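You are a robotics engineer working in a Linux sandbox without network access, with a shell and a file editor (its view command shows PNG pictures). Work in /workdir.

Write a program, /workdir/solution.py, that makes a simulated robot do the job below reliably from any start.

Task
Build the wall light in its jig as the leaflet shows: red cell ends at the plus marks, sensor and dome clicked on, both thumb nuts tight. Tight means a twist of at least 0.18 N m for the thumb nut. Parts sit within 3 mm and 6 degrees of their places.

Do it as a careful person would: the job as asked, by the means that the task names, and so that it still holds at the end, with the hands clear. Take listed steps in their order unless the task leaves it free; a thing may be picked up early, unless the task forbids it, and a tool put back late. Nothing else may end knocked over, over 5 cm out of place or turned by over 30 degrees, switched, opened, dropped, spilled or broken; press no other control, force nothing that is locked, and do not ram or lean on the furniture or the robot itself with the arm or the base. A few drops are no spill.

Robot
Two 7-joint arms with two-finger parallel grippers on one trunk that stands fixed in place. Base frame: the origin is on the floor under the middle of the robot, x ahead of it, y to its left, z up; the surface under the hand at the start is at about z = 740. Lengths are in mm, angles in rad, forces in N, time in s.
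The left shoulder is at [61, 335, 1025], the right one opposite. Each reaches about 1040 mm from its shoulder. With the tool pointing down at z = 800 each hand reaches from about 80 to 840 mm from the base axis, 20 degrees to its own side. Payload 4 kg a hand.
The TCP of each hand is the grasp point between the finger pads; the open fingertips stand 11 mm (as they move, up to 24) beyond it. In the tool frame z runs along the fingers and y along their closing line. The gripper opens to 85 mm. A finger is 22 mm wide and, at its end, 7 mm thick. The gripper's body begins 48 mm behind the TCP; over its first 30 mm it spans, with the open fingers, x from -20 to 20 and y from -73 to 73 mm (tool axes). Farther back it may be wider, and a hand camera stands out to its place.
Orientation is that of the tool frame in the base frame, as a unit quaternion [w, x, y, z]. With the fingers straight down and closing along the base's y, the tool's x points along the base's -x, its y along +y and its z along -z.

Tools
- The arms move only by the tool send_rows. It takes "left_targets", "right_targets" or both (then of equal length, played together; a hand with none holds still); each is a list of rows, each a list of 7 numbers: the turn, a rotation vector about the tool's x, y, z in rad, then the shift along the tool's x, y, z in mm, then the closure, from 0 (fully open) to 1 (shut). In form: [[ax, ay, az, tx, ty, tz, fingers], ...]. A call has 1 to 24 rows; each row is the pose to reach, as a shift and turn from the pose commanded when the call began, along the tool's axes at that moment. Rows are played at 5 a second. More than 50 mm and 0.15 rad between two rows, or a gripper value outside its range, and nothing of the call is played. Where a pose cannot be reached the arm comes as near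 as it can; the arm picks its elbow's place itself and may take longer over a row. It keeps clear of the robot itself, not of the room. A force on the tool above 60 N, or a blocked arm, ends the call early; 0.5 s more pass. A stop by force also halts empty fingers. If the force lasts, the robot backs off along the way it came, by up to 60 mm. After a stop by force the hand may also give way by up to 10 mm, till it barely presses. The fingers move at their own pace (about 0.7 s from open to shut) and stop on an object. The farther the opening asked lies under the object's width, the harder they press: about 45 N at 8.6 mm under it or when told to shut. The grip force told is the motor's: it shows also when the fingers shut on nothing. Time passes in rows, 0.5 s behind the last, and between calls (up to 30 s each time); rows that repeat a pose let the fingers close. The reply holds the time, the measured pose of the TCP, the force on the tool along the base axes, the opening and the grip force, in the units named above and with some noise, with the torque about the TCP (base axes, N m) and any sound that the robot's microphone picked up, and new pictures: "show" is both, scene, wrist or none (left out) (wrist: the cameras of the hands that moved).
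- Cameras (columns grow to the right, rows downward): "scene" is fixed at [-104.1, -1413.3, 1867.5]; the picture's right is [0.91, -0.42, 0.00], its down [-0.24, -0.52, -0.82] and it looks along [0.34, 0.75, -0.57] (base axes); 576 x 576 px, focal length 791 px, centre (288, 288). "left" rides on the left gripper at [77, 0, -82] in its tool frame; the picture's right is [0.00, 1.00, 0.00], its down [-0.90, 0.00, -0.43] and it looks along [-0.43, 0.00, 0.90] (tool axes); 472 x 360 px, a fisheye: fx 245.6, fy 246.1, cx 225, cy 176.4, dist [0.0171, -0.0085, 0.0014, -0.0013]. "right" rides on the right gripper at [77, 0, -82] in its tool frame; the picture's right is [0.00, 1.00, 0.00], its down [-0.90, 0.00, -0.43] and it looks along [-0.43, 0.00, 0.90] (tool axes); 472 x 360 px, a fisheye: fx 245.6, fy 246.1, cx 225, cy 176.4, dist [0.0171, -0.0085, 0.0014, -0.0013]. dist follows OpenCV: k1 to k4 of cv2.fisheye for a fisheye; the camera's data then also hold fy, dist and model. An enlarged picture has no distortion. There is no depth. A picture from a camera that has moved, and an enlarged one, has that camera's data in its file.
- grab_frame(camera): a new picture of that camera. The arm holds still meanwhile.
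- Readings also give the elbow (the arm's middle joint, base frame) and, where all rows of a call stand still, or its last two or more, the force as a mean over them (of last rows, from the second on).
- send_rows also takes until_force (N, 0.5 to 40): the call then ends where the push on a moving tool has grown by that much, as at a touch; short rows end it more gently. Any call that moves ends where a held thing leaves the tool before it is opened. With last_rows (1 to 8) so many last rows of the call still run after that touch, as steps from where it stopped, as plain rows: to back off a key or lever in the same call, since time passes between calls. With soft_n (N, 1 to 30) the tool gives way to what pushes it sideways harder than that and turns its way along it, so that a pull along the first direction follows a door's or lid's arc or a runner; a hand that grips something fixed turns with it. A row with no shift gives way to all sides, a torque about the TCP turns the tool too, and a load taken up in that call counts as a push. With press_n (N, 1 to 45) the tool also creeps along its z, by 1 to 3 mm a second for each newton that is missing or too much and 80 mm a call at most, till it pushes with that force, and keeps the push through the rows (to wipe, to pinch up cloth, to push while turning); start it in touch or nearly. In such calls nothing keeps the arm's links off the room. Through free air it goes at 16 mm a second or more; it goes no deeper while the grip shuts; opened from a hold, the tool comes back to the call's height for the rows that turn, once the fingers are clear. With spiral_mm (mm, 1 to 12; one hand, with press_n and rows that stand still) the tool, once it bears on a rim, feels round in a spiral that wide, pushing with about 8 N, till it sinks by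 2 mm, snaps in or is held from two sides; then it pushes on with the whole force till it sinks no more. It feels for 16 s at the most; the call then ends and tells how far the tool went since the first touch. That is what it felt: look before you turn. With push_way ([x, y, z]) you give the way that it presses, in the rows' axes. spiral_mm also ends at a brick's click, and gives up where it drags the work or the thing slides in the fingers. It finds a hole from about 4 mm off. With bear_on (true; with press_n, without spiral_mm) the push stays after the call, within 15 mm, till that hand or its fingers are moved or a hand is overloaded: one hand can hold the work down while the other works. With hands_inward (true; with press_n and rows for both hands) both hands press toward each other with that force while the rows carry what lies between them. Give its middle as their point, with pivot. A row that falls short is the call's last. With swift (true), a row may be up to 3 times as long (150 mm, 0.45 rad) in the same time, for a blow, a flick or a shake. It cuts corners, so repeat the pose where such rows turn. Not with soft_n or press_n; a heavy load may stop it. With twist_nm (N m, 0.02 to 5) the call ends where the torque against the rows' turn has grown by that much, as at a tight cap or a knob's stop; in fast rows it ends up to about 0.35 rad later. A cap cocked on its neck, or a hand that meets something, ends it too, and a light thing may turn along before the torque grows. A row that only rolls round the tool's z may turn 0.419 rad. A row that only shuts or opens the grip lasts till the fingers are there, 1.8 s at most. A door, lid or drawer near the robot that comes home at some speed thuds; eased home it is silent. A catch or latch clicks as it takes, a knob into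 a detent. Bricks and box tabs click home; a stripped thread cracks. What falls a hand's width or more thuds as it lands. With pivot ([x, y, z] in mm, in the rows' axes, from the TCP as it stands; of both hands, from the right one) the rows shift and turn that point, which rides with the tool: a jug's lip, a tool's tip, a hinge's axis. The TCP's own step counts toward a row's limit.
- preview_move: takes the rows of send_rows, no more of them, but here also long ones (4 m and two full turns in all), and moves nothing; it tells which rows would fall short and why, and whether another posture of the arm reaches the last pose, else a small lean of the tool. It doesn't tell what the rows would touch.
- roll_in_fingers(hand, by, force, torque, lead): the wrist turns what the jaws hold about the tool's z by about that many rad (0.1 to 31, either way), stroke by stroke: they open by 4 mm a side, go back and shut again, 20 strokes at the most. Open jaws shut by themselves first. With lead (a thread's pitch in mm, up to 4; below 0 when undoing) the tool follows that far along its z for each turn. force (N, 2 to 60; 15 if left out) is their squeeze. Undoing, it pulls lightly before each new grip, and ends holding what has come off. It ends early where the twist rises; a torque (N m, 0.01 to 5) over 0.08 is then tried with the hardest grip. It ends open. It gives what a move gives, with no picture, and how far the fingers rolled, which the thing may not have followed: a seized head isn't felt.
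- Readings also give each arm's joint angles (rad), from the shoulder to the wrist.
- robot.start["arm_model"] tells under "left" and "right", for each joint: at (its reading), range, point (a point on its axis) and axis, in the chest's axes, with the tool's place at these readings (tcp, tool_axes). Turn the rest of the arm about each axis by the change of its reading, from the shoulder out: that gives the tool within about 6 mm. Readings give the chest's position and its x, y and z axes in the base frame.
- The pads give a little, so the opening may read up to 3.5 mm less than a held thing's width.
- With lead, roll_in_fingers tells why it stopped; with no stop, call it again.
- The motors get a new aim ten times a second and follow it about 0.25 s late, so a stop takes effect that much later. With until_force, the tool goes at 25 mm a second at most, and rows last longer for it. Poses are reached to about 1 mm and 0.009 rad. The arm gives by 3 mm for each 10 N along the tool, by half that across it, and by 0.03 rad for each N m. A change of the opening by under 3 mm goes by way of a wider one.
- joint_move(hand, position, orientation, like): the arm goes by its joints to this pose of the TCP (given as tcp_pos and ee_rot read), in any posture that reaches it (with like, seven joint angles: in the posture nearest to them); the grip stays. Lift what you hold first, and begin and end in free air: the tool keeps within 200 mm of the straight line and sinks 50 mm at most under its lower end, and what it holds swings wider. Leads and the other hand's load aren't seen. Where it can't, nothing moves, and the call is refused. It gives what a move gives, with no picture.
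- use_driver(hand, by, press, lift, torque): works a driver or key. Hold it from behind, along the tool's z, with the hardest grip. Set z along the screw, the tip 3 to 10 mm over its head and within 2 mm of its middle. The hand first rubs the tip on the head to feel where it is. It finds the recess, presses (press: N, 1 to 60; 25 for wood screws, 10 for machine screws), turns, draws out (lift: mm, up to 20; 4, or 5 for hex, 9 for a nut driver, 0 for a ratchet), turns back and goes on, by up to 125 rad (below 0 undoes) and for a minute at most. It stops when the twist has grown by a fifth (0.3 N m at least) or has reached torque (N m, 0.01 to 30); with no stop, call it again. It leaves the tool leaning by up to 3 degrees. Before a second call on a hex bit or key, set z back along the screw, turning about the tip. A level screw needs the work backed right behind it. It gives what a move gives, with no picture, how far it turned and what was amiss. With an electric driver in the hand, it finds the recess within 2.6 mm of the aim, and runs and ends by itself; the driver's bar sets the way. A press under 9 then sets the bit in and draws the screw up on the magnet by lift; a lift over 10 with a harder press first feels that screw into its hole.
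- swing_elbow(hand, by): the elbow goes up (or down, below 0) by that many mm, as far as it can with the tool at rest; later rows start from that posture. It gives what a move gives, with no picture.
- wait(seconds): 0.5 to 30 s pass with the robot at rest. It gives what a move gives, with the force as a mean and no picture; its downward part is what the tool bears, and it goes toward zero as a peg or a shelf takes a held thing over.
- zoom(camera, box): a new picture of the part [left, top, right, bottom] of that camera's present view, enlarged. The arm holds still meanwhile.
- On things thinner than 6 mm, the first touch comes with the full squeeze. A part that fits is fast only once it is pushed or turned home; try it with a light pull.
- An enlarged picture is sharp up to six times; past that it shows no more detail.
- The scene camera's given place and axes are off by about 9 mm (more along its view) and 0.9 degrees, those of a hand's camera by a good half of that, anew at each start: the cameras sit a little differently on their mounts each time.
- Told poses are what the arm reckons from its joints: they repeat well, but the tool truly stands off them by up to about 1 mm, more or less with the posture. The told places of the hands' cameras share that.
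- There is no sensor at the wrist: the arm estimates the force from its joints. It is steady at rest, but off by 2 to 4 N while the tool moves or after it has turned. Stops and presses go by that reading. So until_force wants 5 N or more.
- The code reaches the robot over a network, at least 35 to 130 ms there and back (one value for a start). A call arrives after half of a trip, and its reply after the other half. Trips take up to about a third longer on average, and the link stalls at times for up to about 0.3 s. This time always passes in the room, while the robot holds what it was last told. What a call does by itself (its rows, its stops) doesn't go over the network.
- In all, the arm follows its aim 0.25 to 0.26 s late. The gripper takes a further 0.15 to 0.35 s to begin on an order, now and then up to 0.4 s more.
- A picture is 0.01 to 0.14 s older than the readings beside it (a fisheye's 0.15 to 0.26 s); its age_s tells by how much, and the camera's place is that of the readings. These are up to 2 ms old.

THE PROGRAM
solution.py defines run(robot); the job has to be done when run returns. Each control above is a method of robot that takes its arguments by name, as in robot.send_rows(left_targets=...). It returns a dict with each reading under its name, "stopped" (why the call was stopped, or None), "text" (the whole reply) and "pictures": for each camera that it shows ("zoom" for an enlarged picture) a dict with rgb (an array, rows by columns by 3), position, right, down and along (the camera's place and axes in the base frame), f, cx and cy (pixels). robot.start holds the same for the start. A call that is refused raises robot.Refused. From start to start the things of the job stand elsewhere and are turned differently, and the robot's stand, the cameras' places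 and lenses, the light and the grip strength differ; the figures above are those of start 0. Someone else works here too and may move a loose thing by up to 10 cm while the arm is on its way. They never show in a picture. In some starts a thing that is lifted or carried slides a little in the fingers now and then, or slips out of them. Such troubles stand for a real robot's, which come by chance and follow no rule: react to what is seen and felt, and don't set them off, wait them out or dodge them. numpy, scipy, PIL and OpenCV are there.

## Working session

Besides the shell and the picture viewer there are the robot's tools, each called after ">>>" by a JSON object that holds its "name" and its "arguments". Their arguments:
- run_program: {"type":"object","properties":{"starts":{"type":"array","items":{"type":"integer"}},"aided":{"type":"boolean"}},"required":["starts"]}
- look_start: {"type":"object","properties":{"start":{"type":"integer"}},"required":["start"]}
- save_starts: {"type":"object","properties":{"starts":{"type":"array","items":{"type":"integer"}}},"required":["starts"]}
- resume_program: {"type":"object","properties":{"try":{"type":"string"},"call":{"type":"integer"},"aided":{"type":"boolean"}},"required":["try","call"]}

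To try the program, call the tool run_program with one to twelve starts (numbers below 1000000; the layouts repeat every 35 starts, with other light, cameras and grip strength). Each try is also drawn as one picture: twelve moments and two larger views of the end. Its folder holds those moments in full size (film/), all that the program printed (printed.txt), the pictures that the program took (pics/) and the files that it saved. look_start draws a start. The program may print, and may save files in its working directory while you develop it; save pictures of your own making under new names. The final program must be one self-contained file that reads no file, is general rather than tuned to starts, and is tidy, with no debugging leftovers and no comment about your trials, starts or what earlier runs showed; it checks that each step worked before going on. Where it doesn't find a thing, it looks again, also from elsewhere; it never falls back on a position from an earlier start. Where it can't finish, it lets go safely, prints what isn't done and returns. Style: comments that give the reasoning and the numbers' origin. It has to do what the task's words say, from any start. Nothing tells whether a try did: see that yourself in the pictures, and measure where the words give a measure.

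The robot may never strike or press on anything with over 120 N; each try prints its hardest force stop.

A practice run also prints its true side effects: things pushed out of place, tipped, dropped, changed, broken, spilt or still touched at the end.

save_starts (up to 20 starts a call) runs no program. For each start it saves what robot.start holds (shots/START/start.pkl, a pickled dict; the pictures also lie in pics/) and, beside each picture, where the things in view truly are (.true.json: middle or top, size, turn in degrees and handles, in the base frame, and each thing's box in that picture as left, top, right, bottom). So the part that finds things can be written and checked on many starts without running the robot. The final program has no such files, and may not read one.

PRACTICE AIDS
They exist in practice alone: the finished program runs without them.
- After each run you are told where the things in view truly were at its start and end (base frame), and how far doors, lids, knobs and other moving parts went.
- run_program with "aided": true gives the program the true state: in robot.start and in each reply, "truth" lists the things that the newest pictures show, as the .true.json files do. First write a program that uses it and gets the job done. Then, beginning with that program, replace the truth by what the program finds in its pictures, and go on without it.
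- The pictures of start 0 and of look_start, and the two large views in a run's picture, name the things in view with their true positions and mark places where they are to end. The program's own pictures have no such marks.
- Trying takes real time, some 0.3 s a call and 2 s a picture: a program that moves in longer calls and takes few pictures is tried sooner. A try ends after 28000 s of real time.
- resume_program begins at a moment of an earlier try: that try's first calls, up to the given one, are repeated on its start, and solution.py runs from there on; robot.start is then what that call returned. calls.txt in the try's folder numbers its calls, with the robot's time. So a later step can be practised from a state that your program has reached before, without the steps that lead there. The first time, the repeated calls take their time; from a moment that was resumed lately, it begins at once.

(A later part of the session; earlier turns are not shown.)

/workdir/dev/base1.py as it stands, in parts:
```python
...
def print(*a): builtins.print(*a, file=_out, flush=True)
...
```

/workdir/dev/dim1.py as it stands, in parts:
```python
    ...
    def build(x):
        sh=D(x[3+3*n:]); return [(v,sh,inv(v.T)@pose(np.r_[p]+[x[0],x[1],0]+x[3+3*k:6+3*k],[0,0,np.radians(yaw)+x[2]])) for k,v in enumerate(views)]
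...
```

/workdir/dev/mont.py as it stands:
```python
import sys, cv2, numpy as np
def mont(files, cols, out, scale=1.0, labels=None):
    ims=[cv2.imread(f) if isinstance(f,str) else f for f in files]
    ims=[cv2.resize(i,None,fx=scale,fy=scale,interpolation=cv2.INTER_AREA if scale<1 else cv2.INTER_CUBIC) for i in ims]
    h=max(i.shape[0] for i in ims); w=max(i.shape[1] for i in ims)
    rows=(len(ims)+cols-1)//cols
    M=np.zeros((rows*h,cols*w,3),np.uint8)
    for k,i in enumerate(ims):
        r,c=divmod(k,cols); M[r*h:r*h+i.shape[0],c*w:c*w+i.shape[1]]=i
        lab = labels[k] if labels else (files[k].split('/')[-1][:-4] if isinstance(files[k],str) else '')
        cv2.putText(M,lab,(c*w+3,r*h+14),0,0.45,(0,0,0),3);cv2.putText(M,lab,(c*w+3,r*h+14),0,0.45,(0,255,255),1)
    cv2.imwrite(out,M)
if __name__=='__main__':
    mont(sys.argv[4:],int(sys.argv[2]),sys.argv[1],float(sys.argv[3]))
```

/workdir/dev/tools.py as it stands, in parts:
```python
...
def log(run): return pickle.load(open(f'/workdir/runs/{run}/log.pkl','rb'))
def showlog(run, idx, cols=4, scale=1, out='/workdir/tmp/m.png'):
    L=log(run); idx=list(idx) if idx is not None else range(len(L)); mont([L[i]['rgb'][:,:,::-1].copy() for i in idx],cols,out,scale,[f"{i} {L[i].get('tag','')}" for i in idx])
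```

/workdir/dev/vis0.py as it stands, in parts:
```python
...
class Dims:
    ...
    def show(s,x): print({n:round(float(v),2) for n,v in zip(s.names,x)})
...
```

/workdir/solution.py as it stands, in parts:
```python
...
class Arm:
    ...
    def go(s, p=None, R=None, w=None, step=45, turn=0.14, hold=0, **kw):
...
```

```bash
cd /workdir/dev; python -c "
from tools import *
showlog('008_start0',[0,1,2,3,4,5,6,7,10,11,8,9],3,1)"; ls ../runs/008_start0; cat ../runs/008_start0/out.txt | head -30
```

```text
calls.txt
film
film.png
log.pkl
out.txt
pics
printed.txt
solution.py
left 3 [ 0.   0.3 -0.4] [-0.278  0.182 -0.419  1.906  0.082  1.072  2.967] [128.9, 356.1, 1438.9] 1.6 real 1.9
right 3 [-0.2  0.5  0.1] [-0.771  0.644 -1.541  1.869  0.67   1.321  2.182] [229.2, -510.9, 1364.9] 1.6 real 2.0
["left joints allow a turn about the tool's z of: [0.175, -6.109]", "right joints allow a turn about the tool's z of: [5.934, -1.396]"]
  frame 2 survey real 3.8
  frame 3 survey real 2.9
left 4 [ 0.1 -0.1 -0.5] [ 0.101  0.777 -0.386  1.028  0.271  1.381  2.707] [352.0, 306.0, 1326.1] 3.6 real 3.7
right 4 [-0.8  0.1 -0.4] [-0.023  1.012 -1.147  0.929  0.883  1.609  2.344] [414.0, -347.1, 1252.1] 3.6 real 3.7
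["left joints allow a turn about the tool's z of: [0.524, -6.283]", "right joints allow a turn about the tool's z of: [5.934, -0.698]"]
  frame 4 survey real 2.2
  frame 5 survey real 1.7
left 4 [-0.3  0.3 -0.4] [-0.255  0.749 -0.213  1.08   0.15   1.326  2.506] [335.2, 407.1, 1334.1] 5.4 real 2.4
right 4 [-0.1 -0.7 -0.1] [-0.496  0.951 -1.091  1.084  0.806  1.513  2.039] [354.0, -499.1, 1273.8] 5.4 real 2.4
["left joints allow a turn about the tool's z of: [0.698, -6.109]", "right joints allow a turn about the tool's z of: [5.934, -1.047]"]
  frame 6 survey real 2.8
  frame 7 survey real 2.6
  zoom 8 fingers real 1.6
  zoom 9 fingers real 2.2
left 9 [-0.5 -0.3 -0.3] [ 0.894  1.084  1.55   1.538 -1.086  1.564  0.635] [304.1, 44.8, 1215.8] 8.7 real 5.3
right 9 [-0.4  0.2 -0.1] [ 0.775  0.744  0.724  1.407 -0.506  1.183  0.007] [270.0, -133.0, 1332.1] 8.7 real 5.3
["left joints allow a turn about the tool's z of: [4.014, -3.665]", "right joints allow a turn about the tool's z of: [1.745, -4.189]"]
  frame 10 survey real 2.8
  frame 11 survey real 2.7
  zoom 12 fingers real 2.3
  zoom 13 fingers real 2.1
time: 10.7
left_tcp_pos: [560.1, 230.3, 899.9]
left_ee_rot: [0.0, 1.0, 0.001, 0.002]
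left_contact_force: [-8.8, 3.1, 6.7]
left_torque: [-0.15, -1.52, 0.33]
left_width: 0.0
```

View /workdir/tmp/m.png

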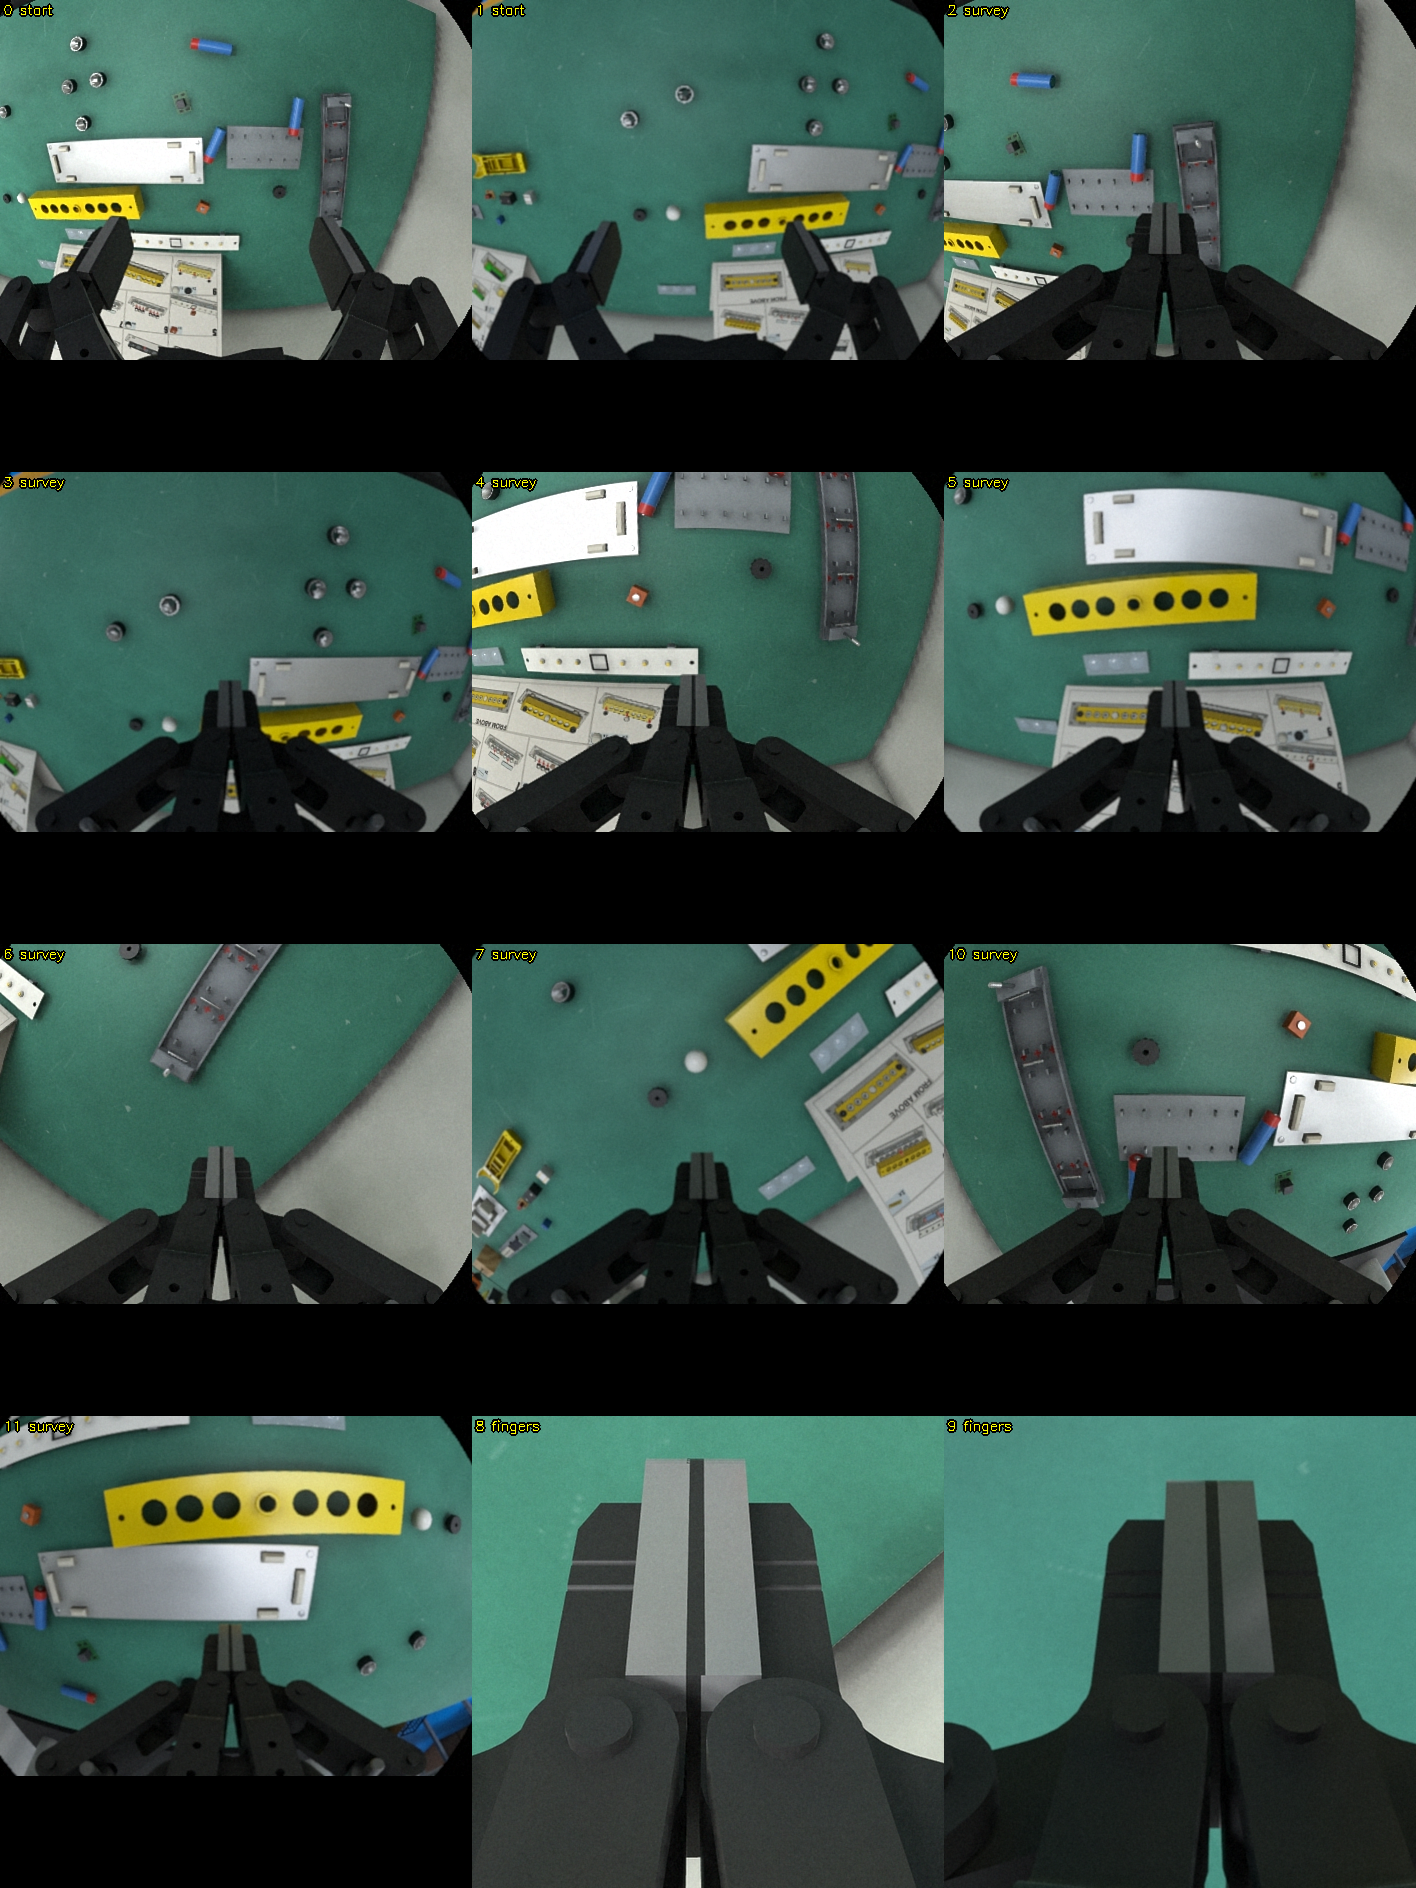

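View /workdir/start0/pics/000_scene.png

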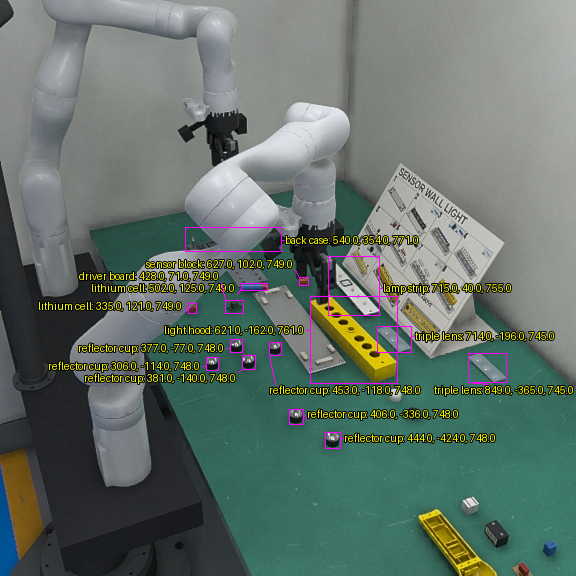

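```bash
cd /workdir/dev; cat cal3.py | head -30; python - <<'E'
from tools import *
import pickle
d=pickle.load(open('../shots/0/start.pkl','rb'))
print(d.keys())
for s in ('left','right'):
    m=d['arm_model'][s]; print(m if not isinstance(m,dict) else {k:v for k,v in m.items()})
L=log('008_start0'); print({k:(v if k not in('rgb','truth') else None) for k,v in L[2].items()})
ims=[]
for s in (1,3,6,9,10,13,18,23,26,27,32,0):
    L=log(f'008_start{s}'); ims.append(L[4+(s%2)]['rgb'][:230,:,::-1].copy())
mont(ims,3,'/workdir/tmp/m.png',1,[str(s) for s in (1,3,6,9,10,13,18,23,26,27,32,0)])
E
```

```text
from cal1 import *
def pads(x0=11,zt=21.4,zb=-12.4,th=5.62,y0=0):
    s=Shape(0.3)
    s.mark(np.array([[-zb,y0+th,0],[-zt,y0+th,0],[-zt,y0-th,0],[-zb,y0-th,0]]),pose([x0,0,0],[0,np.pi/2,0]))
    return s
PADS=pads().done()
if __name__=='__main__':
 out={}
 for run in ('006_start3','006_start38'):
  X=np.load(f'../tmp/cal_{run[4:]}.npy')
  for side in ('left','right'):
    L=log(run); V=[View(d) for d in L if d['tag']=='jig' and d['side']==side and d['q'][5]>0.2]
    M0=np.mean([inv(pose(v.d['tp'],v.d['tR']))@v.T for v in V],0)
    vf=View([d for d in L if d['tag']=='fingers' and d['side']==side][-1])
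    def build(x):
        sh=D(x[12:]); T=pose([582,140,746],[0,0,np.pi/2])@delta(x[:6])
        return [(v,sh,inv(v.T@delta(x[6:12]))@T) for v in V]+[(vf,PADS,inv(M0@delta(x[6:12])))]*3
    x0=np.r_[np.zeros(6),X[6:12] if side=='left' else X[12:18],X[20:]]; s6=[9,9,9,.02,.02,.02]
    sd=1+0*D.x0; sd[0]=0; x0[12]=328
    x=adjust(build,x0,np.r_[9,9,9,1e-4,1e-4,.02,s6,sd],(20,12,8,6,4,3,2,2,2))
    print(run,side,x[:6],x[6:12]); D.show(x[12:])
    M=M0@delta(x[6:12]); print('  mount',M[:3,3],M[:3,2],M[:3,0], 'told',M0[:3,3],M0[:3,2],M0[:3,0]); out[run[9:],side]=x[6:12]
 pickle.dump(out,open('../tmp/cal.pkl','wb'))
 c=Cam('../runs/005_start3/pics/035_zoom.png',out['3','right']); print('nut',c.hit((1678-1416,611-472),752))
 c=Cam('../runs/005_start3/pics/016_left.png',out['3','left']); print('nut',c.hit((311,1023-944),752))
dict_keys(['stopped', 'text', 'time', 'left_tcp_pos', 'left_ee_rot', 'left_contact_force', 'left_torque', 'left_width', 'left_grip_force', 'left_joint angles', 'left_elbow', 'right_tcp_pos', 'right_ee_rot', 'right_contact_force', 'right_torque', 'right_width', 'right_grip_force', 'right_joint angles', 'right_elbow', 'chest position', 'chest axes', 'pictures', 'arm_model'])
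{'at': [0.1028, 0.31486, -0.51051, 1.42698, 0.15289, 1.43972, 2.52898], 'range': [[-3.05433, 3.05433], [-2.19911, 2.19911], [-3.05433, 3.05433], [0.03491, 2.53073], [-3.05433, 3.05433], [-2.04204, 2.04204], [-3.05433, 3.05433]], 'point': [[60.0, 330.0, -128.4], [60.6, 335.3, 0.0], [126.0, 335.0, 200.0], [187.3, 323.1, 401.0], [352.8, 199.1, 374.7], [438.7, 138.6, 360.8], [438.5, 138.4, 193.4]], 'axis': [[0.0, 0.0, -1.0], [0.1027, 0.9947, 0.0], [0.308, -0.0318, 0.9509], [0.5518, 0.8202, -0.1513], [0.8112, -0.5699, -0.1311], [0.5748, 0.8183, -0.0003], [-0.0004, 0.0, -1.0]], 'slides': [False, False, False, False, False, False, False], 'tcp': [438.5, 138.4, 51.3], 'tool_axes': [[-1.0, -0.0002, 0.0004], [-0.0002, 1.0, 0.0], [-0.0004, 0.0, -1.0]]}
{'at': [-0.8704, 0.66776, -1.58685, 1.62787, 0.66916, 1.53572, 2.39337], 'range': [[-3.05433, 3.05433], [-2.19911, 2.19911], [-3.05433, 3.05433], [0.03491, 2.53073], [-3.05433, 3.05433], [-2.04204, 2.04204], [-3.05433, 3.05433]], 'point': [[60.0, -330.0, -128.4], [55.9, -333.5, 0.0], [135.0, -437.2, 165.2], [215.6, -533.0, 334.3], [365.0, -387.5, 331.0], [442.5, -315.4, 327.3], [442.5, -315.4, 159.9]], 'axis': [[0.0, 0.0, 1.0], [0.7646, 0.6445, 0.0], [-0.3991, 0.4735, -0.7852], [-0.5182, 0.59, 0.6192], [-0.7324, -0.68, 0.0349], [-0.6804, 0.7328, -0.001], [-0.0009, 0.0006, 1.0]], 'slides': [False, False, False, False, False, False, False], 'tcp': [442.6, -315.4, 17.8], 'tool_axes': [[-1.0, 0.0, -0.0009], [0.0, 1.0, -0.0006], [0.0009, -0.0006, -1.0]]}
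{'position': array([ 322.9,  300.9, 1062.3]), 'right': array([-0.001,  1.   , -0.002]), 'down': array([0.903, 0.002, 0.43 ]), 'along': array([ 0.43 , -0.001, -0.903]), 'f': 245.6, 'cx': 225.0, 'cy': 176.4, 'fy': 246.1, 'dist': array([ 0.017, -0.009,  0.001, -0.001]), 'model': 'fisheye', 'age_s': 0.179, 'rgb': None, 'tag': 'survey', 'side': 'left', 'tp': array([400. , 300.3, 979.6]), 'tR': array([[-1.   ,  0.   ,  0.   ],
       [ 0.   ,  1.   , -0.002],
       [-0.   , -0.002, -1.   ]]), 'w': 0.0, 'q': array([-0.278,  0.182, -0.419,  1.906,  0.082,  1.072,  2.967]), 'truth': None}
```

View /workdir/tmp/m.png

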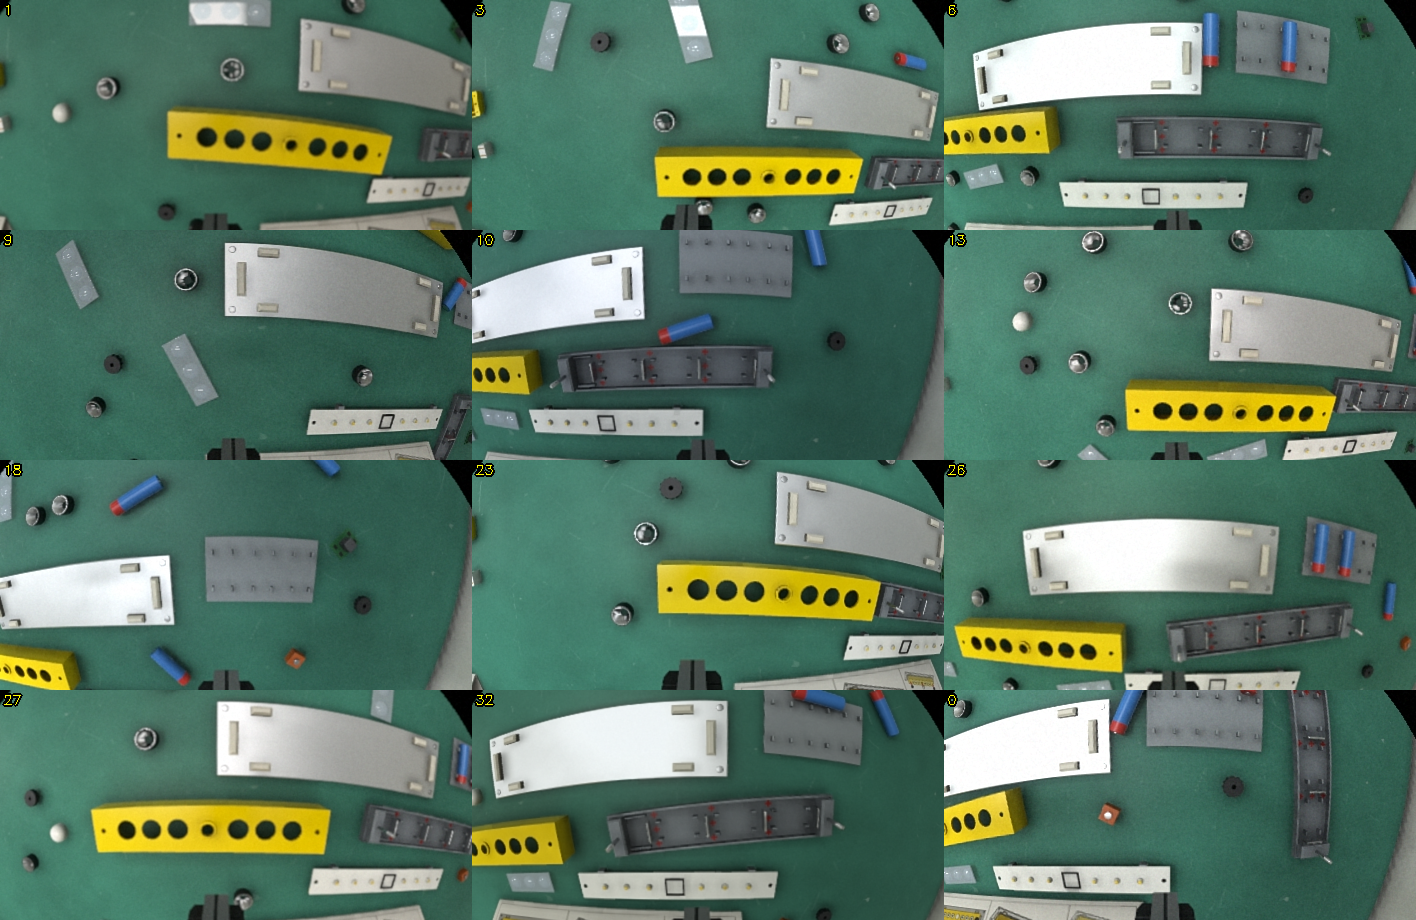

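```bash
mkdir -p /workdir/src; cd /workdir/src
cat > 01_geometry.py <<'E'
"""Build the sensor wall light in its jig, in the order of the leaflet.

Every part has a model of its edges. The hand cameras first find the parts by colour and outline,
then the model is fitted to a close-up: before the grip, in the hand above the seat, and in the seat
after letting go. Lengths are in mm, angles in rad, forces in N; a pose is a 4 x 4 matrix.
"""
import functools
import itertools

import cv2
import numpy as np
from numpy.linalg import inv, norm
from scipy.spatial.transform import Rotation

UP = np.array([0.0, 0.0, 1.0])


# ---------------------------------------------------------------------------------------- geometry

def pose(shift=(0, 0, 0), turn=(0, 0, 0)):
    """A pose from a position and a rotation, which is a vector or a matrix."""
    turn = np.array(turn, float)
    T = np.eye(4)
    T[:3, :3] = turn if turn.ndim == 2 else cv2.Rodrigues(turn)[0]
    T[:3, 3] = shift
    return T


def flat(x=0.0, y=0.0, z=0.0, yaw=0.0):
    return pose((x, y, z), (0, 0, yaw))


def nudge(six):
    return pose(six[:3], six[3:6])


def raised(T, height):
    return flat(z=height) @ T


def apply(T, points):
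    """Points carried by a pose, or by each of a stack of poses."""
    points = np.asarray(points, float)
    if T.ndim == 2:
        return points @ T[:3, :3].T + T[:3, 3]
    return points @ T[:, :3, :3].transpose(0, 2, 1) + T[:, None, :3, 3]


def unit(v):
    return v / (norm(v, axis=-1, keepdims=True) + 1e-12)


def wrap(angle, period=2 * np.pi):
    return (angle + period / 2) % period - period / 2


def turn_of(T):
    return Rotation.from_matrix(T[:3, :3]).as_rotvec()


def swing(a, b):
    """The shortest turn that takes direction a to direction b."""
    axis = np.cross(a, b)
    return unit(axis) * np.arctan2(norm(axis), np.dot(a, b))


def yaw_of(T):
    return np.arctan2(T[1, 0], T[0, 0])


def tilt_of(T):
    return np.arccos(np.clip(T[2, 2], -1, 1))


def ramp(value, zero, one):
    return np.clip((value - zero) / (one - zero), 0, 1)


def rect(length, width, z, x=0.0, y=0.0):
    return np.array([[x + a * length / 2, y + b * width / 2, z] for a, b in ((1, -1), (1, 1), (-1, 1), (-1, -1))])


def disc(diameter, z, x=0.0, y=0.0, n=32):
    """A polygon whose sides touch the circle, since edges are sampled at the middle of the sides."""
    a = np.arange(n) * 2 * np.pi / n
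    r = diameter / 2 / np.cos(np.pi / n)
    return np.c_[x + r * np.cos(a), y + r * np.sin(a), np.full(n, z)]


class Shape:
    """Convex solids, and points along their edges, each with the normals of the faces that meet there."""

    def __init__(self, step=1.0):
        self.step = step
        self.solids = []
        self.edges = np.zeros((0, 4, 3))  # point, tangent, normal, normal

    def _sample(self, lines):
        counts = np.clip(np.round(norm(lines[:, 1] - lines[:, 0], axis=1) / self.step), 1, 70).astype(int)
        share = np.concatenate([(np.arange(k) + 0.5) / k for k in counts])[:, None]
        a, b, first, second = np.repeat(lines, counts, 0).transpose(1, 0, 2)
        self.edges = np.r_[self.edges, np.stack([a + share * (b - a), unit(b - a), first, second], 1)]

    def loft(self, *rings, at=None, edges=True, solid=True):
        """Add the solid through these rings, which run anticlockwise and are listed from the bottom up."""
        here = np.array(rings) if at is None else apply(at, rings)
        after = np.roll(here, -1, 1)
        sides = unit(np.cross(after[:-1] - here[:-1], here[1:] - here[:-1]))
        top = np.broadcast_to(unit(np.cross(here[0, 1] - here[0, 0], here[0, 2] - here[0, 1])), here[:1].shape)
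        faces = np.concatenate([-top, sides, top])
        if edges:
            self._sample(np.stack([here, after, faces[:-1], faces[1:]], 2).reshape(-1, 4, 3))
            self._sample(np.stack([here[:-1], here[1:], sides, np.roll(sides, 1, 1)], 2).reshape(-1, 4, 3))
        if solid:
            normals = np.r_[faces[0, :1], sides.reshape(-1, 3), faces[-1, :1]]
            through = np.r_[here[0, :1], here[:-1].reshape(-1, 3), here[-1, :1]]
            self.solids.append((normals, (normals * through).sum(1), here.reshape(-1, 3)))
        return self

    def box(self, length, width, bottom, top, x=0.0, y=0.0, **how):
        return self.loft(rect(length, width, bottom, x, y), rect(length, width, top, x, y), **how)

    def lathe(self, *profile, x=0.0, n=32, **how):
        """Add a round solid; the profile lists (diameter, height)."""
        return self.loft(*[disc(d, z, x, n=n) for d, z in profile], **how)

    def mark(self, ring, at=np.eye(4)):
        """Add an outline that lies on a face: a hole or a print."""
        ring = apply(at, ring)
        up = np.broadcast_to(at[:3, 2], ring.shape)
        self._sample(np.stack([ring, np.roll(ring, -1, 0), up, 0 * up], 1))
        return self

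    def hides(self, points, eye):
        """Which points lie behind one of the solids, seen from the eye."""
        way = unit(eye - points)
        hidden = np.zeros(len(points), bool)
        for normals, offsets, corners in self.solids:
            middle = corners.mean(0)
            near = np.flatnonzero((way @ (eye - middle)) ** 2
                                  > ((eye - middle) ** 2).sum() - ((corners - middle) ** 2).sum(1).max())
            rate = way[near] @ normals.T
            cut = (offsets - 0.05 - points[near] @ normals.T) / np.where(abs(rate) < 1e-9, 1e-9, rate)
            hidden[near] |= np.where(rate < 0, cut, 0).max(1, initial=0) < np.where(rate >= 0, cut, 1e9).min(1)
        return hidden

    def outline(self, eye):
        """Points and tangents of the silhouettes and creases that the eye sees."""
        point, _, first, second = self.edges.transpose(1, 0, 2)
        a, b = ((eye - point) * first).sum(1) > 0, ((eye - point) * second).sum(1) > 0
        seen = self.edges[(a != b) | (a & ((first * second).sum(1) < 0.82)), :2]
        return seen[~self.hides(seen[:, 0], eye)]


E
cat > 02_parts.py <<'E'
# ------------------------------------------------------------------------------------------- parts
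# All sizes are measured from close-ups. A part's frame lies in the middle of its underside, x along it.

BOTH = (1, -1)
STUDS = (127, -127)
LEDS = (96, 65, 34, -34, -65, -96)
BAYS = (55.5, -13.5, -82.5)


def jig_shape():
    shape = Shape(1.5).box(329, 88, -5, -0.9, edges=False).mark(rect(329, 88, -0.9))
    for a in BOTH:
        for length, width, x, y in [(10.26, 39.7, 145.55 * a, 0)] + [(23.8, 10.26, 114.9 * a, 32.67 * b) for b in BOTH]:
            shape.loft(rect(length, width, 0, x, y), rect(length, width, 7.9, x, y),
                       rect(length - 5.74, width - 5.74, 10.8, x, y))
        for b in BOTH:
            shape.mark(disc(8.4, 0.6, 155.7 * a, 35.85 * b, 16))
    return shape


def rack_shape():
    shape = Shape(1.5).box(140, 80, 0, 4)
    for x, a, b in itertools.product((-44, 0, 44), BOTH, BOTH):
        shape.box(3, 6, 4, 12, x + 11.2 * a, 22 * b)
    return shape


def case_shape():
    """The board's bay and the plus marks are toward +x."""
    shape = Shape().box(280, 54, 0, 2.9, edges=False)
    for a in BOTH:
        shape.box(280, 2.9, 0, 10, y=25.55 * a).box(2.9, 48.2, 0, 10, 138.55 * a).box(24, 2, 2.9, 7, 104.75, 19.5 * a)
    for x in STUDS:
        shape.loft(rect(17.6, 46.2, 2.9, x), rect(17.6, 46.2, 21.1, x), rect(12.6, 41.2, 24, x))
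        shape.lathe((4.9, 24), (4.9, 59.5), (3, 60.7), x=x, n=16)
    for x in (-117, -48, 21, 90):
        shape.box(2.7, 24.9, 2.9, 16.6, x)
    arm = np.array([[4.05, -1.25, 3], [4.05, 1.25, 3], [1.25, 1.25, 3]])
    plus = np.concatenate([apply(flat(yaw=k * np.pi / 2), arm) for k in range(4)])
    for x in BAYS:
        for a, b in itertools.product(BOTH, BOTH):
            shape.box(5.8, 2.7, 2.9, 9.5, x + 22 * a, 11.1 * b)
        for y in (-18.4, 0, 18.4):
            shape.mark(plus, flat(x + 27, y))
    return shape


def board_shape():
    shape = Shape(0.7).box(25.3, 35.4, 0, 1.5).box(13.2, 13.2, 1.5, 17.7)
    for a, b in itertools.product(BOTH, BOTH):
        shape.box(5.8, 3.9, 1.5, 2.7, 6 * a, 12.9 * b)
    return shape


def strip_shape():
    shape = Shape().box(267.3, 39.6, 0, 1.5)
    for a, x in zip(BOTH, STUDS):
        shape.mark(disc(5.9, 1.5, x, n=16)).box(24.44, 1.86, 1.5, 4.83, y=11.29 * a).box(1.86, 24.44, 1.5, 4.83, 11.29 * a)
    for x in LEDS:
        shape.lathe((8.9, 1.5), (8.9, 3.56), (5.3, 6.15), x=x, n=24)
    return shape


def hood_shape():
    shape = Shape().box(280, 53.9, 0, 36.85).lathe((20.7, 36.85), (20.7, 39.8), (18.7, 40.8)).mark(disc(14.6, 40.8))
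    for x in STUDS:
        shape.mark(disc(6.2, 36.85, x, n=16))
    for x in LEDS:
        shape.mark(disc(23.8, 36.85, x))
    return shape


def tip_reach(width):
    """How far the fingertips stand beyond the TCP: they ride on 57.5 mm links, at 11 mm when open."""
    return np.sqrt(57.5 ** 2 - (width / 2 - 5.5) ** 2) - 33


@functools.lru_cache(None)
def hand_shape(width):
    """What the gripper hides from its camera at this opening, in the tool frame and a little oversize."""
    inner, tip = width / 2 - 0.4, tip_reach(width)
    shape = Shape().box(62, 76, -110, -62, edges=False)
    for side in (flat(), flat(yaw=np.pi)):
        def section(depth, near, far, z):
            return rect(depth, far - near, z, y=(near + far) / 2)
        shape.loft(section(23, inner, inner + 7, tip - 38), section(23, inner, inner + 7, tip - 2), at=side, edges=False)
        shape.loft(section(29, inner + 4, inner + 16, tip - 38), section(24, inner + 4, inner + 15, tip - 7),
                   at=side, edges=False)
        shape.loft(section(41, 5, 78, -85), section(41, inner, inner + 38, tip - 45),
                   section(41, inner, inner + 18, tip - 35), at=side, edges=False)
    return shape


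# The side of the two shut pads that faces the camera: a mark whose place in the tool frame never changes.
PADS = Shape(0.3).mark(rect(33.8, 11.24, 0, -4.5), pose((11, 0, 0), (0, np.pi / 2, 0)))


class Kind:
    """A sort of thing. `paint` lists (colour, outline) as it looks from above; `ways` is how many turns
    about z look alike, 0 for a round thing."""

    def __init__(self, name, shape, paint, ways):
        self.name, self.shape, self.paint, self.ways = name, shape, paint, ways
        self.corners = np.concatenate([solid[2] for solid in shape.solids])
        self.radius = norm(self.corners[:, :2], axis=1).max()
        self.height = self.corners[:, 2].max()


JIG = Kind('jig', jig_shape(), [('pale', rect(329, 88, 0))], 2)
RACK = Kind('rack', rack_shape(), [('grey', rect(140, 80, 4))], 2)
CASE = Kind('back case', case_shape(), [('grey', rect(280, 54, 8))], 1)
BOARD = Kind('driver board', board_shape(), [('resin', rect(25, 35, 1.5)), ('black', rect(14, 14, 10))], 2)
CELL = Kind('cell', Shape().lathe((18.2, -32.3), (18.2, 32.3), at=pose((0, 0, 9.1), (0, np.pi / 2, 0))),
            [('blue', rect(53, 18, 10, -6)), ('red', rect(12, 18, 10, 26.5))], 1)
STRIP = Kind('lamp strip', strip_shape(), [('white', rect(267, 40, 1.5))], 2)
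SENSOR = Kind('sensor', Shape(0.7).box(19.75, 19.75, 0, 13.7).lathe((8.1, 13.7), (8.1, 17.5)),
              [('orange', rect(21, 21, 10)), ('pale', disc(8, 16))], 4)
CUP = Kind('reflector cup', Shape().lathe((26.9, 0), (26.9, 15.9)).mark(disc(24.3, 15.9)),
           [('glitter', disc(27, 10))], 0)
LENS = Kind('lens', Shape().box(91.7, 33.1, 8, 11), [('haze', rect(92, 33, 10))], 2)
HOOD = Kind('hood', hood_shape(), [('yellow', rect(280, 54, 37))] + [(None, disc(24, 37, x)) for x in LEDS], 2)
NUT = Kind('thumb nut', Shape(0.7).lathe((25, 4.8), (25, 12.7), (23.8, 14.15)).lathe((13.5, 0), (13.5, 4.8))
           .mark(disc(5.6, 14.15)), [('black', disc(25, 10))], 0)
DOME = Kind('dome', Shape(0.7).lathe((25.9, 0), (25.9, 8.8), (22, 14.6), (16, 16.9), (8, 19.1)),
            [('white', disc(26, 10))], 0)


E
cat > 03_vision.py <<'E'
# ------------------------------------------------------------------------------------------ vision

class View:
    """A picture from a hand camera. `hand` is the tool's pose, `fix` the error of the camera's mount."""

    def __init__(self, picture, hand, width, fix):
        axes = np.array([picture['right'], picture['down'], picture['along']], float).T
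        self.told = pose(picture['position'], Rotation.from_matrix(axes).as_matrix())
        self.pose = self.told @ fix
        self.hand, self.width = hand, width
        self.rgb = np.asarray(picture['rgb'], np.float32)
        self.focal = np.array([picture['f'], picture.get('fy', picture['f'])])
        self.centre = np.array([picture['cx'], picture['cy']])
        self.fisheye = picture['dist'] if picture.get('model') == 'fisheye' else None
        # The square root evens out the grain, so that edges between dark faces count too.
        self.tones = cv2.GaussianBlur(np.sqrt(self.rgb + 8) * 16, (0, 0), 0.8)

    def pixels(self, q):
        """Where points given in the camera's frame show."""
        if self.fisheye is None:
            return q[..., :2] / np.maximum(q[..., 2:], 1e-3) * self.focal + self.centre
        r = norm(q[..., :2], axis=-1, keepdims=True) + 1e-9
        t = np.minimum(np.arctan2(r, q[..., 2:]), 1.5)
        return q[..., :2] / r * t * np.polyval([*self.fisheye[::-1], 1], t * t) * self.focal + self.centre

    def project(self, points):
        return self.pixels(apply(inv(self.pose), points))

    def scale(self, points):
        """Pixels to a mm at these points."""
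        return self.focal[0] / np.median(norm(points - self.pose[:3, 3], axis=-1))

    def shows(self, points, covers=()):
        """Which points are in the picture and not behind the hand or one of the covers (shape, pose)."""
        uv = self.project(points)
        clear = (uv > 3).all(1) & (uv < np.array(self.rgb.shape[1::-1]) - 4).all(1)
        if self.fisheye is not None:
            clear &= norm((uv - self.centre) / self.focal, axis=1) < 1.05  # the lens ends here
        for shape, at in [(hand_shape(round(self.width)), self.hand), *covers]:
            back = inv(at)
            clear[clear] = ~shape.hides(apply(back, points[clear]), apply(back, self.pose[:3, 3]))
        return clear

    def outline(self, shape, at, covers=()):
        edges = shape.outline(apply(inv(at), self.pose[:3, 3]))
        return edges[self.shows(apply(at, edges[:, 0]), covers)]

    @staticmethod
    def read(image, uv, how=cv2.INTER_LINEAR):
        uv = uv.astype(np.float32)
        return cv2.remap(image, uv[..., 0], uv[..., 1], how, borderMode=cv2.BORDER_REPLICATE)

    def trace(self, edges, seen_at):
        """Pixels and directions of the edges of a shape whose pose in the camera's frame is seen_at."""
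        uv = self.pixels(apply(seen_at, edges[:, 0]))
        return uv, unit(self.pixels(apply(seen_at, edges[:, 0] + 0.1 * edges[:, 1])) - uv)

    @functools.cached_property
    def grain(self):
        """The way the edges run at each pixel, as a vector of twice their angle; near 1 long at a clear edge."""
        gx, gy = (cv2.Sobel(self.tones, -1, a, 1 - a, scale=1 / 8) for a in (1, 0))
        xx, yy, xy = (gx * gx).sum(2), (gy * gy).sum(2), (gx * gy).sum(2)
        field = np.dstack([yy - xx, -2 * xy]) / (xx + yy + 16)[..., None]
        field[[0, -1]] = field[:, [0, -1]] = 0
        return field

    def support(self, edges, poses, blur=0.0):
        """For each pose, how well edges in the picture run along these edges: 0 by chance, 1 at best."""
        field = cv2.GaussianBlur(self.grain, (0, 0), blur) if blur else self.grain
        uv, way = self.trace(edges, inv(self.pose) @ poses)
        found = self.read(field, uv)
        return (found[..., 0] * (way[..., 0] ** 2 - way[..., 1] ** 2) + found[..., 1] * 2 * way.prod(-1)).mean(-1)

    def match(self, edges, seen_at, reach):
        """Search across each edge for the picture's edge: its pixels, the normals, and weights."""
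        uv, way = self.trace(edges, seen_at)
        across = way[:, ::-1] * [1, -1]
        steps = np.arange(-np.ceil(reach) - 1.5, np.ceil(reach) + 1.6, 0.5)
        line = uv[:, None] + steps[:, None] * across[:, None]
        profile = sum(self.read(self.tones, line + a * way[:, None], cv2.INTER_CUBIC) for a in (-1.5, 0, 1.5)) / 3
        slope = norm(profile[:, 2:] - profile[:, :-2], axis=2)
        before, here, after, steps = slope[:, :-2], slope[:, 1:-1], slope[:, 2:], steps[2:-2]
        peaks = np.where((here >= before) & (here > after), here, 0)
        best = np.argmax(peaks / (peaks + 8) * np.exp(-1.1 * (steps / reach) ** 2), 1)
        before, here, after = (a[np.arange(len(best)), best] for a in (before, peaks, after))
        offset = steps[best] + np.clip(0.25 * (after - before) / np.maximum(2 * here - before - after, 1e-6), -1, 1)
        return uv + offset[:, None] * across, across, here ** 2 / (here ** 2 + 25)


def adjust(sights, spread, reaches, start=None):
    """Robust least squares on edges. A sight is (view, edges, function from the unknowns to the shape's
    pose in the camera's frame); `spread` is how far each unknown is expected to be off zero."""
    spread = np.array(spread, float)
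    x = np.zeros(len(spread)) if start is None else np.array(start, float)
    free = np.flatnonzero(spread)
    for reach in reaches:
        matches = [view.match(edges, seen_at(x), reach) for view, edges, seen_at in sights]

        def misses(y):
            return np.concatenate([((view.pixels(apply(seen_at(y), edges[:, 0])) - uv) * across).sum(1)
                                   for (view, edges, seen_at), (uv, across, _) in zip(sights, matches)])
        miss, trust = misses(x), np.concatenate([m[2] for m in matches])
        slopes = np.array([(misses(x + 1e-3 * np.diag(spread)[k]) - miss) / 1e-3 for k in free]).T
        step = np.zeros(len(free))
        for _ in range(6):
            # Neighbouring points err alike, so ten of them count as one.
            weight = 0.1 * trust / (1 + ((miss + slopes @ step) / (reach / 3.5)) ** 2)
            step = -np.linalg.solve(slopes.T @ (slopes * weight[:, None]) + np.eye(len(free)),
                                    slopes.T @ (weight * miss) + x[free] / spread[free])
        x[free] += step * spread[free]
    return x


def grid(spans, radius, step):
    """Poses that cover +-spans (x, y, z, and turns about them) so that no point moves over a step."""
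    sizes = np.array(spans, float) * [1, 1, 1, radius, radius, radius]
    axes = [np.linspace(-span, span, 2 * int(np.ceil(size / step)) + 1) for span, size in zip(spans, sizes)]
    six = np.stack(np.meshgrid(*axes), -1).reshape(-1, 6)
    poses = np.tile(np.eye(4), (len(six), 1, 1))
    poses[:, :3, 3], poses[:, :3, :3] = six[:, :3], Rotation.from_rotvec(six[:, 3:]).as_matrix()
    return six, poses


def fit(views, shape, guess, spread, spans=None, covers=()):
    """The pose near `guess` at which the shape best fits the views, and the support that it has there.
    With `spans` a coarse search comes first, since the edges alone pull only from a few pixels off."""
    def outlines(at):
        found = [(view, view.outline(shape, at, covers)) for view in views]
        return [(view, edges) for view, edges in found if len(edges) >= 12]
    seen, x = outlines(guess), np.zeros(6)
    reaches = (4, 3, 2, 2)
    if seen and spans is not None:
        radius = max(norm(edges[:, 0], axis=1).max() for _, edges in seen)
        scales = [view.scale(apply(guess, edges[:, 0])) for view, edges in seen]
        step = 2.5 / max(scales)
        while np.prod(2 * np.ceil(np.array(spans) * [1, 1, 1, radius, radius, radius] / step) + 1) > 1500:
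            step *= 1.2
        six, poses = grid(spans, radius, step)
        x = six[np.argmax(sum(len(edges) * view.support(edges[::len(edges) // 150 + 1], guess @ poses, 0.4 * step * scale)
                              for (view, edges), scale in zip(seen, scales)))]
        reaches = (max(4, 1.2 * step * max(scales)), max(4, 0.6 * step * max(scales)), *reaches)
        seen = outlines(guess @ nudge(x))
    if not seen:
        return guess, 0.0
    sights = [(view, edges, lambda y, T=inv(view.pose) @ guess: T @ nudge(y)) for view, edges in seen]
    at = guess @ nudge(adjust(sights, spread, reaches, x))
    return at, np.average([view.support(edges, at[None])[0] for view, edges in seen],
                          weights=[len(edges) for _, edges in seen])


E
cat > ../dev/build.py <<'E'
"""usage: build.py [dev_file ...]  -> solution.py (core + dev files); always writes dev/core.py"""
import glob,sys
core=''.join(open(f).read() for f in sorted(glob.glob('/workdir/src/0*.py'))).rstrip()+'\n'
open('/workdir/dev/core.py','w').write(core)
if __name__=='__main__':
    open('/workdir/solution.py','w').write(core+''.join('\n\n'+open('/workdir/dev/'+f).read() for f in sys.argv[1:]))
E
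cat > ../dev/t.py <<'E'
import build
from core import *
import core, pickle, time, sys, json
from tools import log, truth, mont
np.set_printoptions(suppress=True, precision=3, linewidth=200)
S12=(0,1,3,6,9,10,13,18,23,26,27,32)
def oldview(d,fix=np.eye(4)): return View(d,pose(d['tp'],d['tR']),d['w'],fix)
def draw(v,items,scale=1,crop=None):
    im=cv2.resize(np.ascontiguousarray(v.rgb[:,:,::-1]).astype(np.uint8),None,fx=scale,fy=scale,interpolation=cv2.INTER_CUBIC)
    for k,(sh,at,*cov) in enumerate(items):
        e=v.outline(sh,at,*cov)
        for u in (v.project(apply(at,e[:,0]))+.5)*scale-.5:
            if 0<=u[0]<im.shape[1]-1 and 0<=u[1]<im.shape[0]-1: im[int(round(u[1])),int(round(u[0]))]=[(255,0,255),(0,255,255),(0,0,255)][k%3]
    return im
E
cd ../dev; cat > t1.py <<'E'
from t import *
ims=[]
for s in S12:
    L=log(f'008_start{s}'); row=[]
    for i in (8,12,9,13):
        v=oldview(L[i]); hand=v.hand; v.hand=flat(z=5000)
        t0=time.time()
        # frame at the pads with the camera's axes
        C=pose(apply(hand,[11,0,4.5]),v.pose[:3,:3]); sh=Shape(); e=PADS.edges.copy(); A=inv(C)@hand
        e[:,0]=apply(A,e[:,0]); e[:,1:]=e[:,1:]@A[:3,:3].T; sh.edges=e
        at,sc=fit([v],sh,C,[9,9,9,.003,.003,.02],[12,12,12,0,0,0])
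        D=inv(C)@at; row.append(f'{D[:3,3].round(2)} {turn_of(D)[2]:.4f} {sc:.2f} {time.time()-t0:.2f}')
        if i in(8,9): ims.append(draw(v,[(sh,at)],1)[20:280,120:340])
    print(s,' | '.join(row))
mont(ims,8,'/workdir/tmp/m.png',.8,None)
E
python t1.py
```

```text
0 [ -7.61  -2.53 -10.  ] -0.0153 0.62 0.06 | [ -2.18  -2.58 -10.35] -0.0116 0.92 0.05 | [10.45  2.42  8.13] -0.0015 0.58 0.05 | [ 6.84 -3.31 -6.55] -0.0021 0.68 0.05
1 [-11.63   4.87  -1.07] 0.0065 0.58 0.07 | [-4.92  5.21 -3.34] 0.0027 0.85 0.05 | [ -8.7   -1.47 -11.01] -0.0133 0.48 0.05 | [-11.19   7.77  -4.89] -0.0119 0.58 0.05
3 [  4.94  -0.86 -10.06] 0.0182 0.81 0.05 | [ 5.23  0.06 -9.62] 0.0202 0.87 0.05 | [-9.1  -3.95 -1.54] -0.0020 0.53 0.05 | [0.52 0.17 7.1 ] -0.0022 0.59 0.05
6 [9.22 1.05 3.32] 0.0085 0.50 0.05 | [ -1.53 -12.69   2.68] 0.0008 0.33 0.05 | [-7.55 -3.88 -3.21] 0.0051 0.59 0.05 | [  2.08  -6.99 -15.32] 0.0026 0.51 0.05
9 [-7.6   0.44 -2.43] 0.0037 0.60 0.05 | [ -6.5   -3.4  -14.05] 0.0002 0.54 0.05 | [ 4.95  0.72 -0.04] 0.0063 0.92 0.05 | [-2.44  0.1   0.94] 0.0083 0.61 0.05
10 [ -2.02  -2.55 -13.45] -0.0021 0.47 0.05 | [ 2.77  2.04 -1.01] -0.0039 0.92 0.05 | [12.44 -3.79 10.08] 0.0084 0.58 0.05 | [10.06 -4.23  6.73] 0.0042 0.69 0.05
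13 [12.35  5.63  8.24] 0.0080 0.55 0.05 | [12.46  6.51  9.42] 0.0048 0.58 0.05 | [ 8.96 -2.07 -7.08] -0.0007 0.53 0.05 | [2.63 2.85 1.58] -0.0003 0.92 0.05
18 [ -4.29  -2.17 -19.35] -0.0154 0.48 0.05 | [ 0.35  0.95 -9.59] -0.0091 0.87 0.06 | [ 0.33  0.67 -4.82] -0.0013 0.92 0.06 | [  4.4   -4.57 -13.89] -0.0005 0.50 0.06
23 [ -2.02   5.45 -10.59] 0.0053 0.85 0.05 | [-2.26  6.19 -9.94] 0.0028 0.90 0.06 | [ -6.13  -7.76 -15.76] -0.0035 0.52 0.05 | [  2.25  -7.5  -18.76] -0.0064 0.54 0.05
26 [ 6.47 -0.01 -8.07] 0.0011 0.50 0.05 | [2.81 2.47 1.04] 0.0080 0.88 0.05 | [ 9.36 -4.46 -9.06] -0.0054 0.58 0.05 | [  8.69  -5.72 -16.86] -0.0050 0.54 0.05
27 [-7.94 -0.15  3.52] 0.0002 0.59 0.05 | [-0.43 -0.39  0.56] -0.0001 0.88 0.05 | [-4.72 -2.8  -3.58] -0.0080 0.89 0.05 | [-9.65 -1.85 -5.29] -0.0087 0.53 0.05
32 [  0.21   3.08 -13.59] -0.0028 0.84 0.06 | [  0.06   4.11 -13.15] -0.0025 0.88 0.05 | [ -2.34  -2.68 -10.4 ] -0.0076 0.51 0.05 | [ -4.22  -1.99 -10.28] -0.0015 0.53 0.06
```

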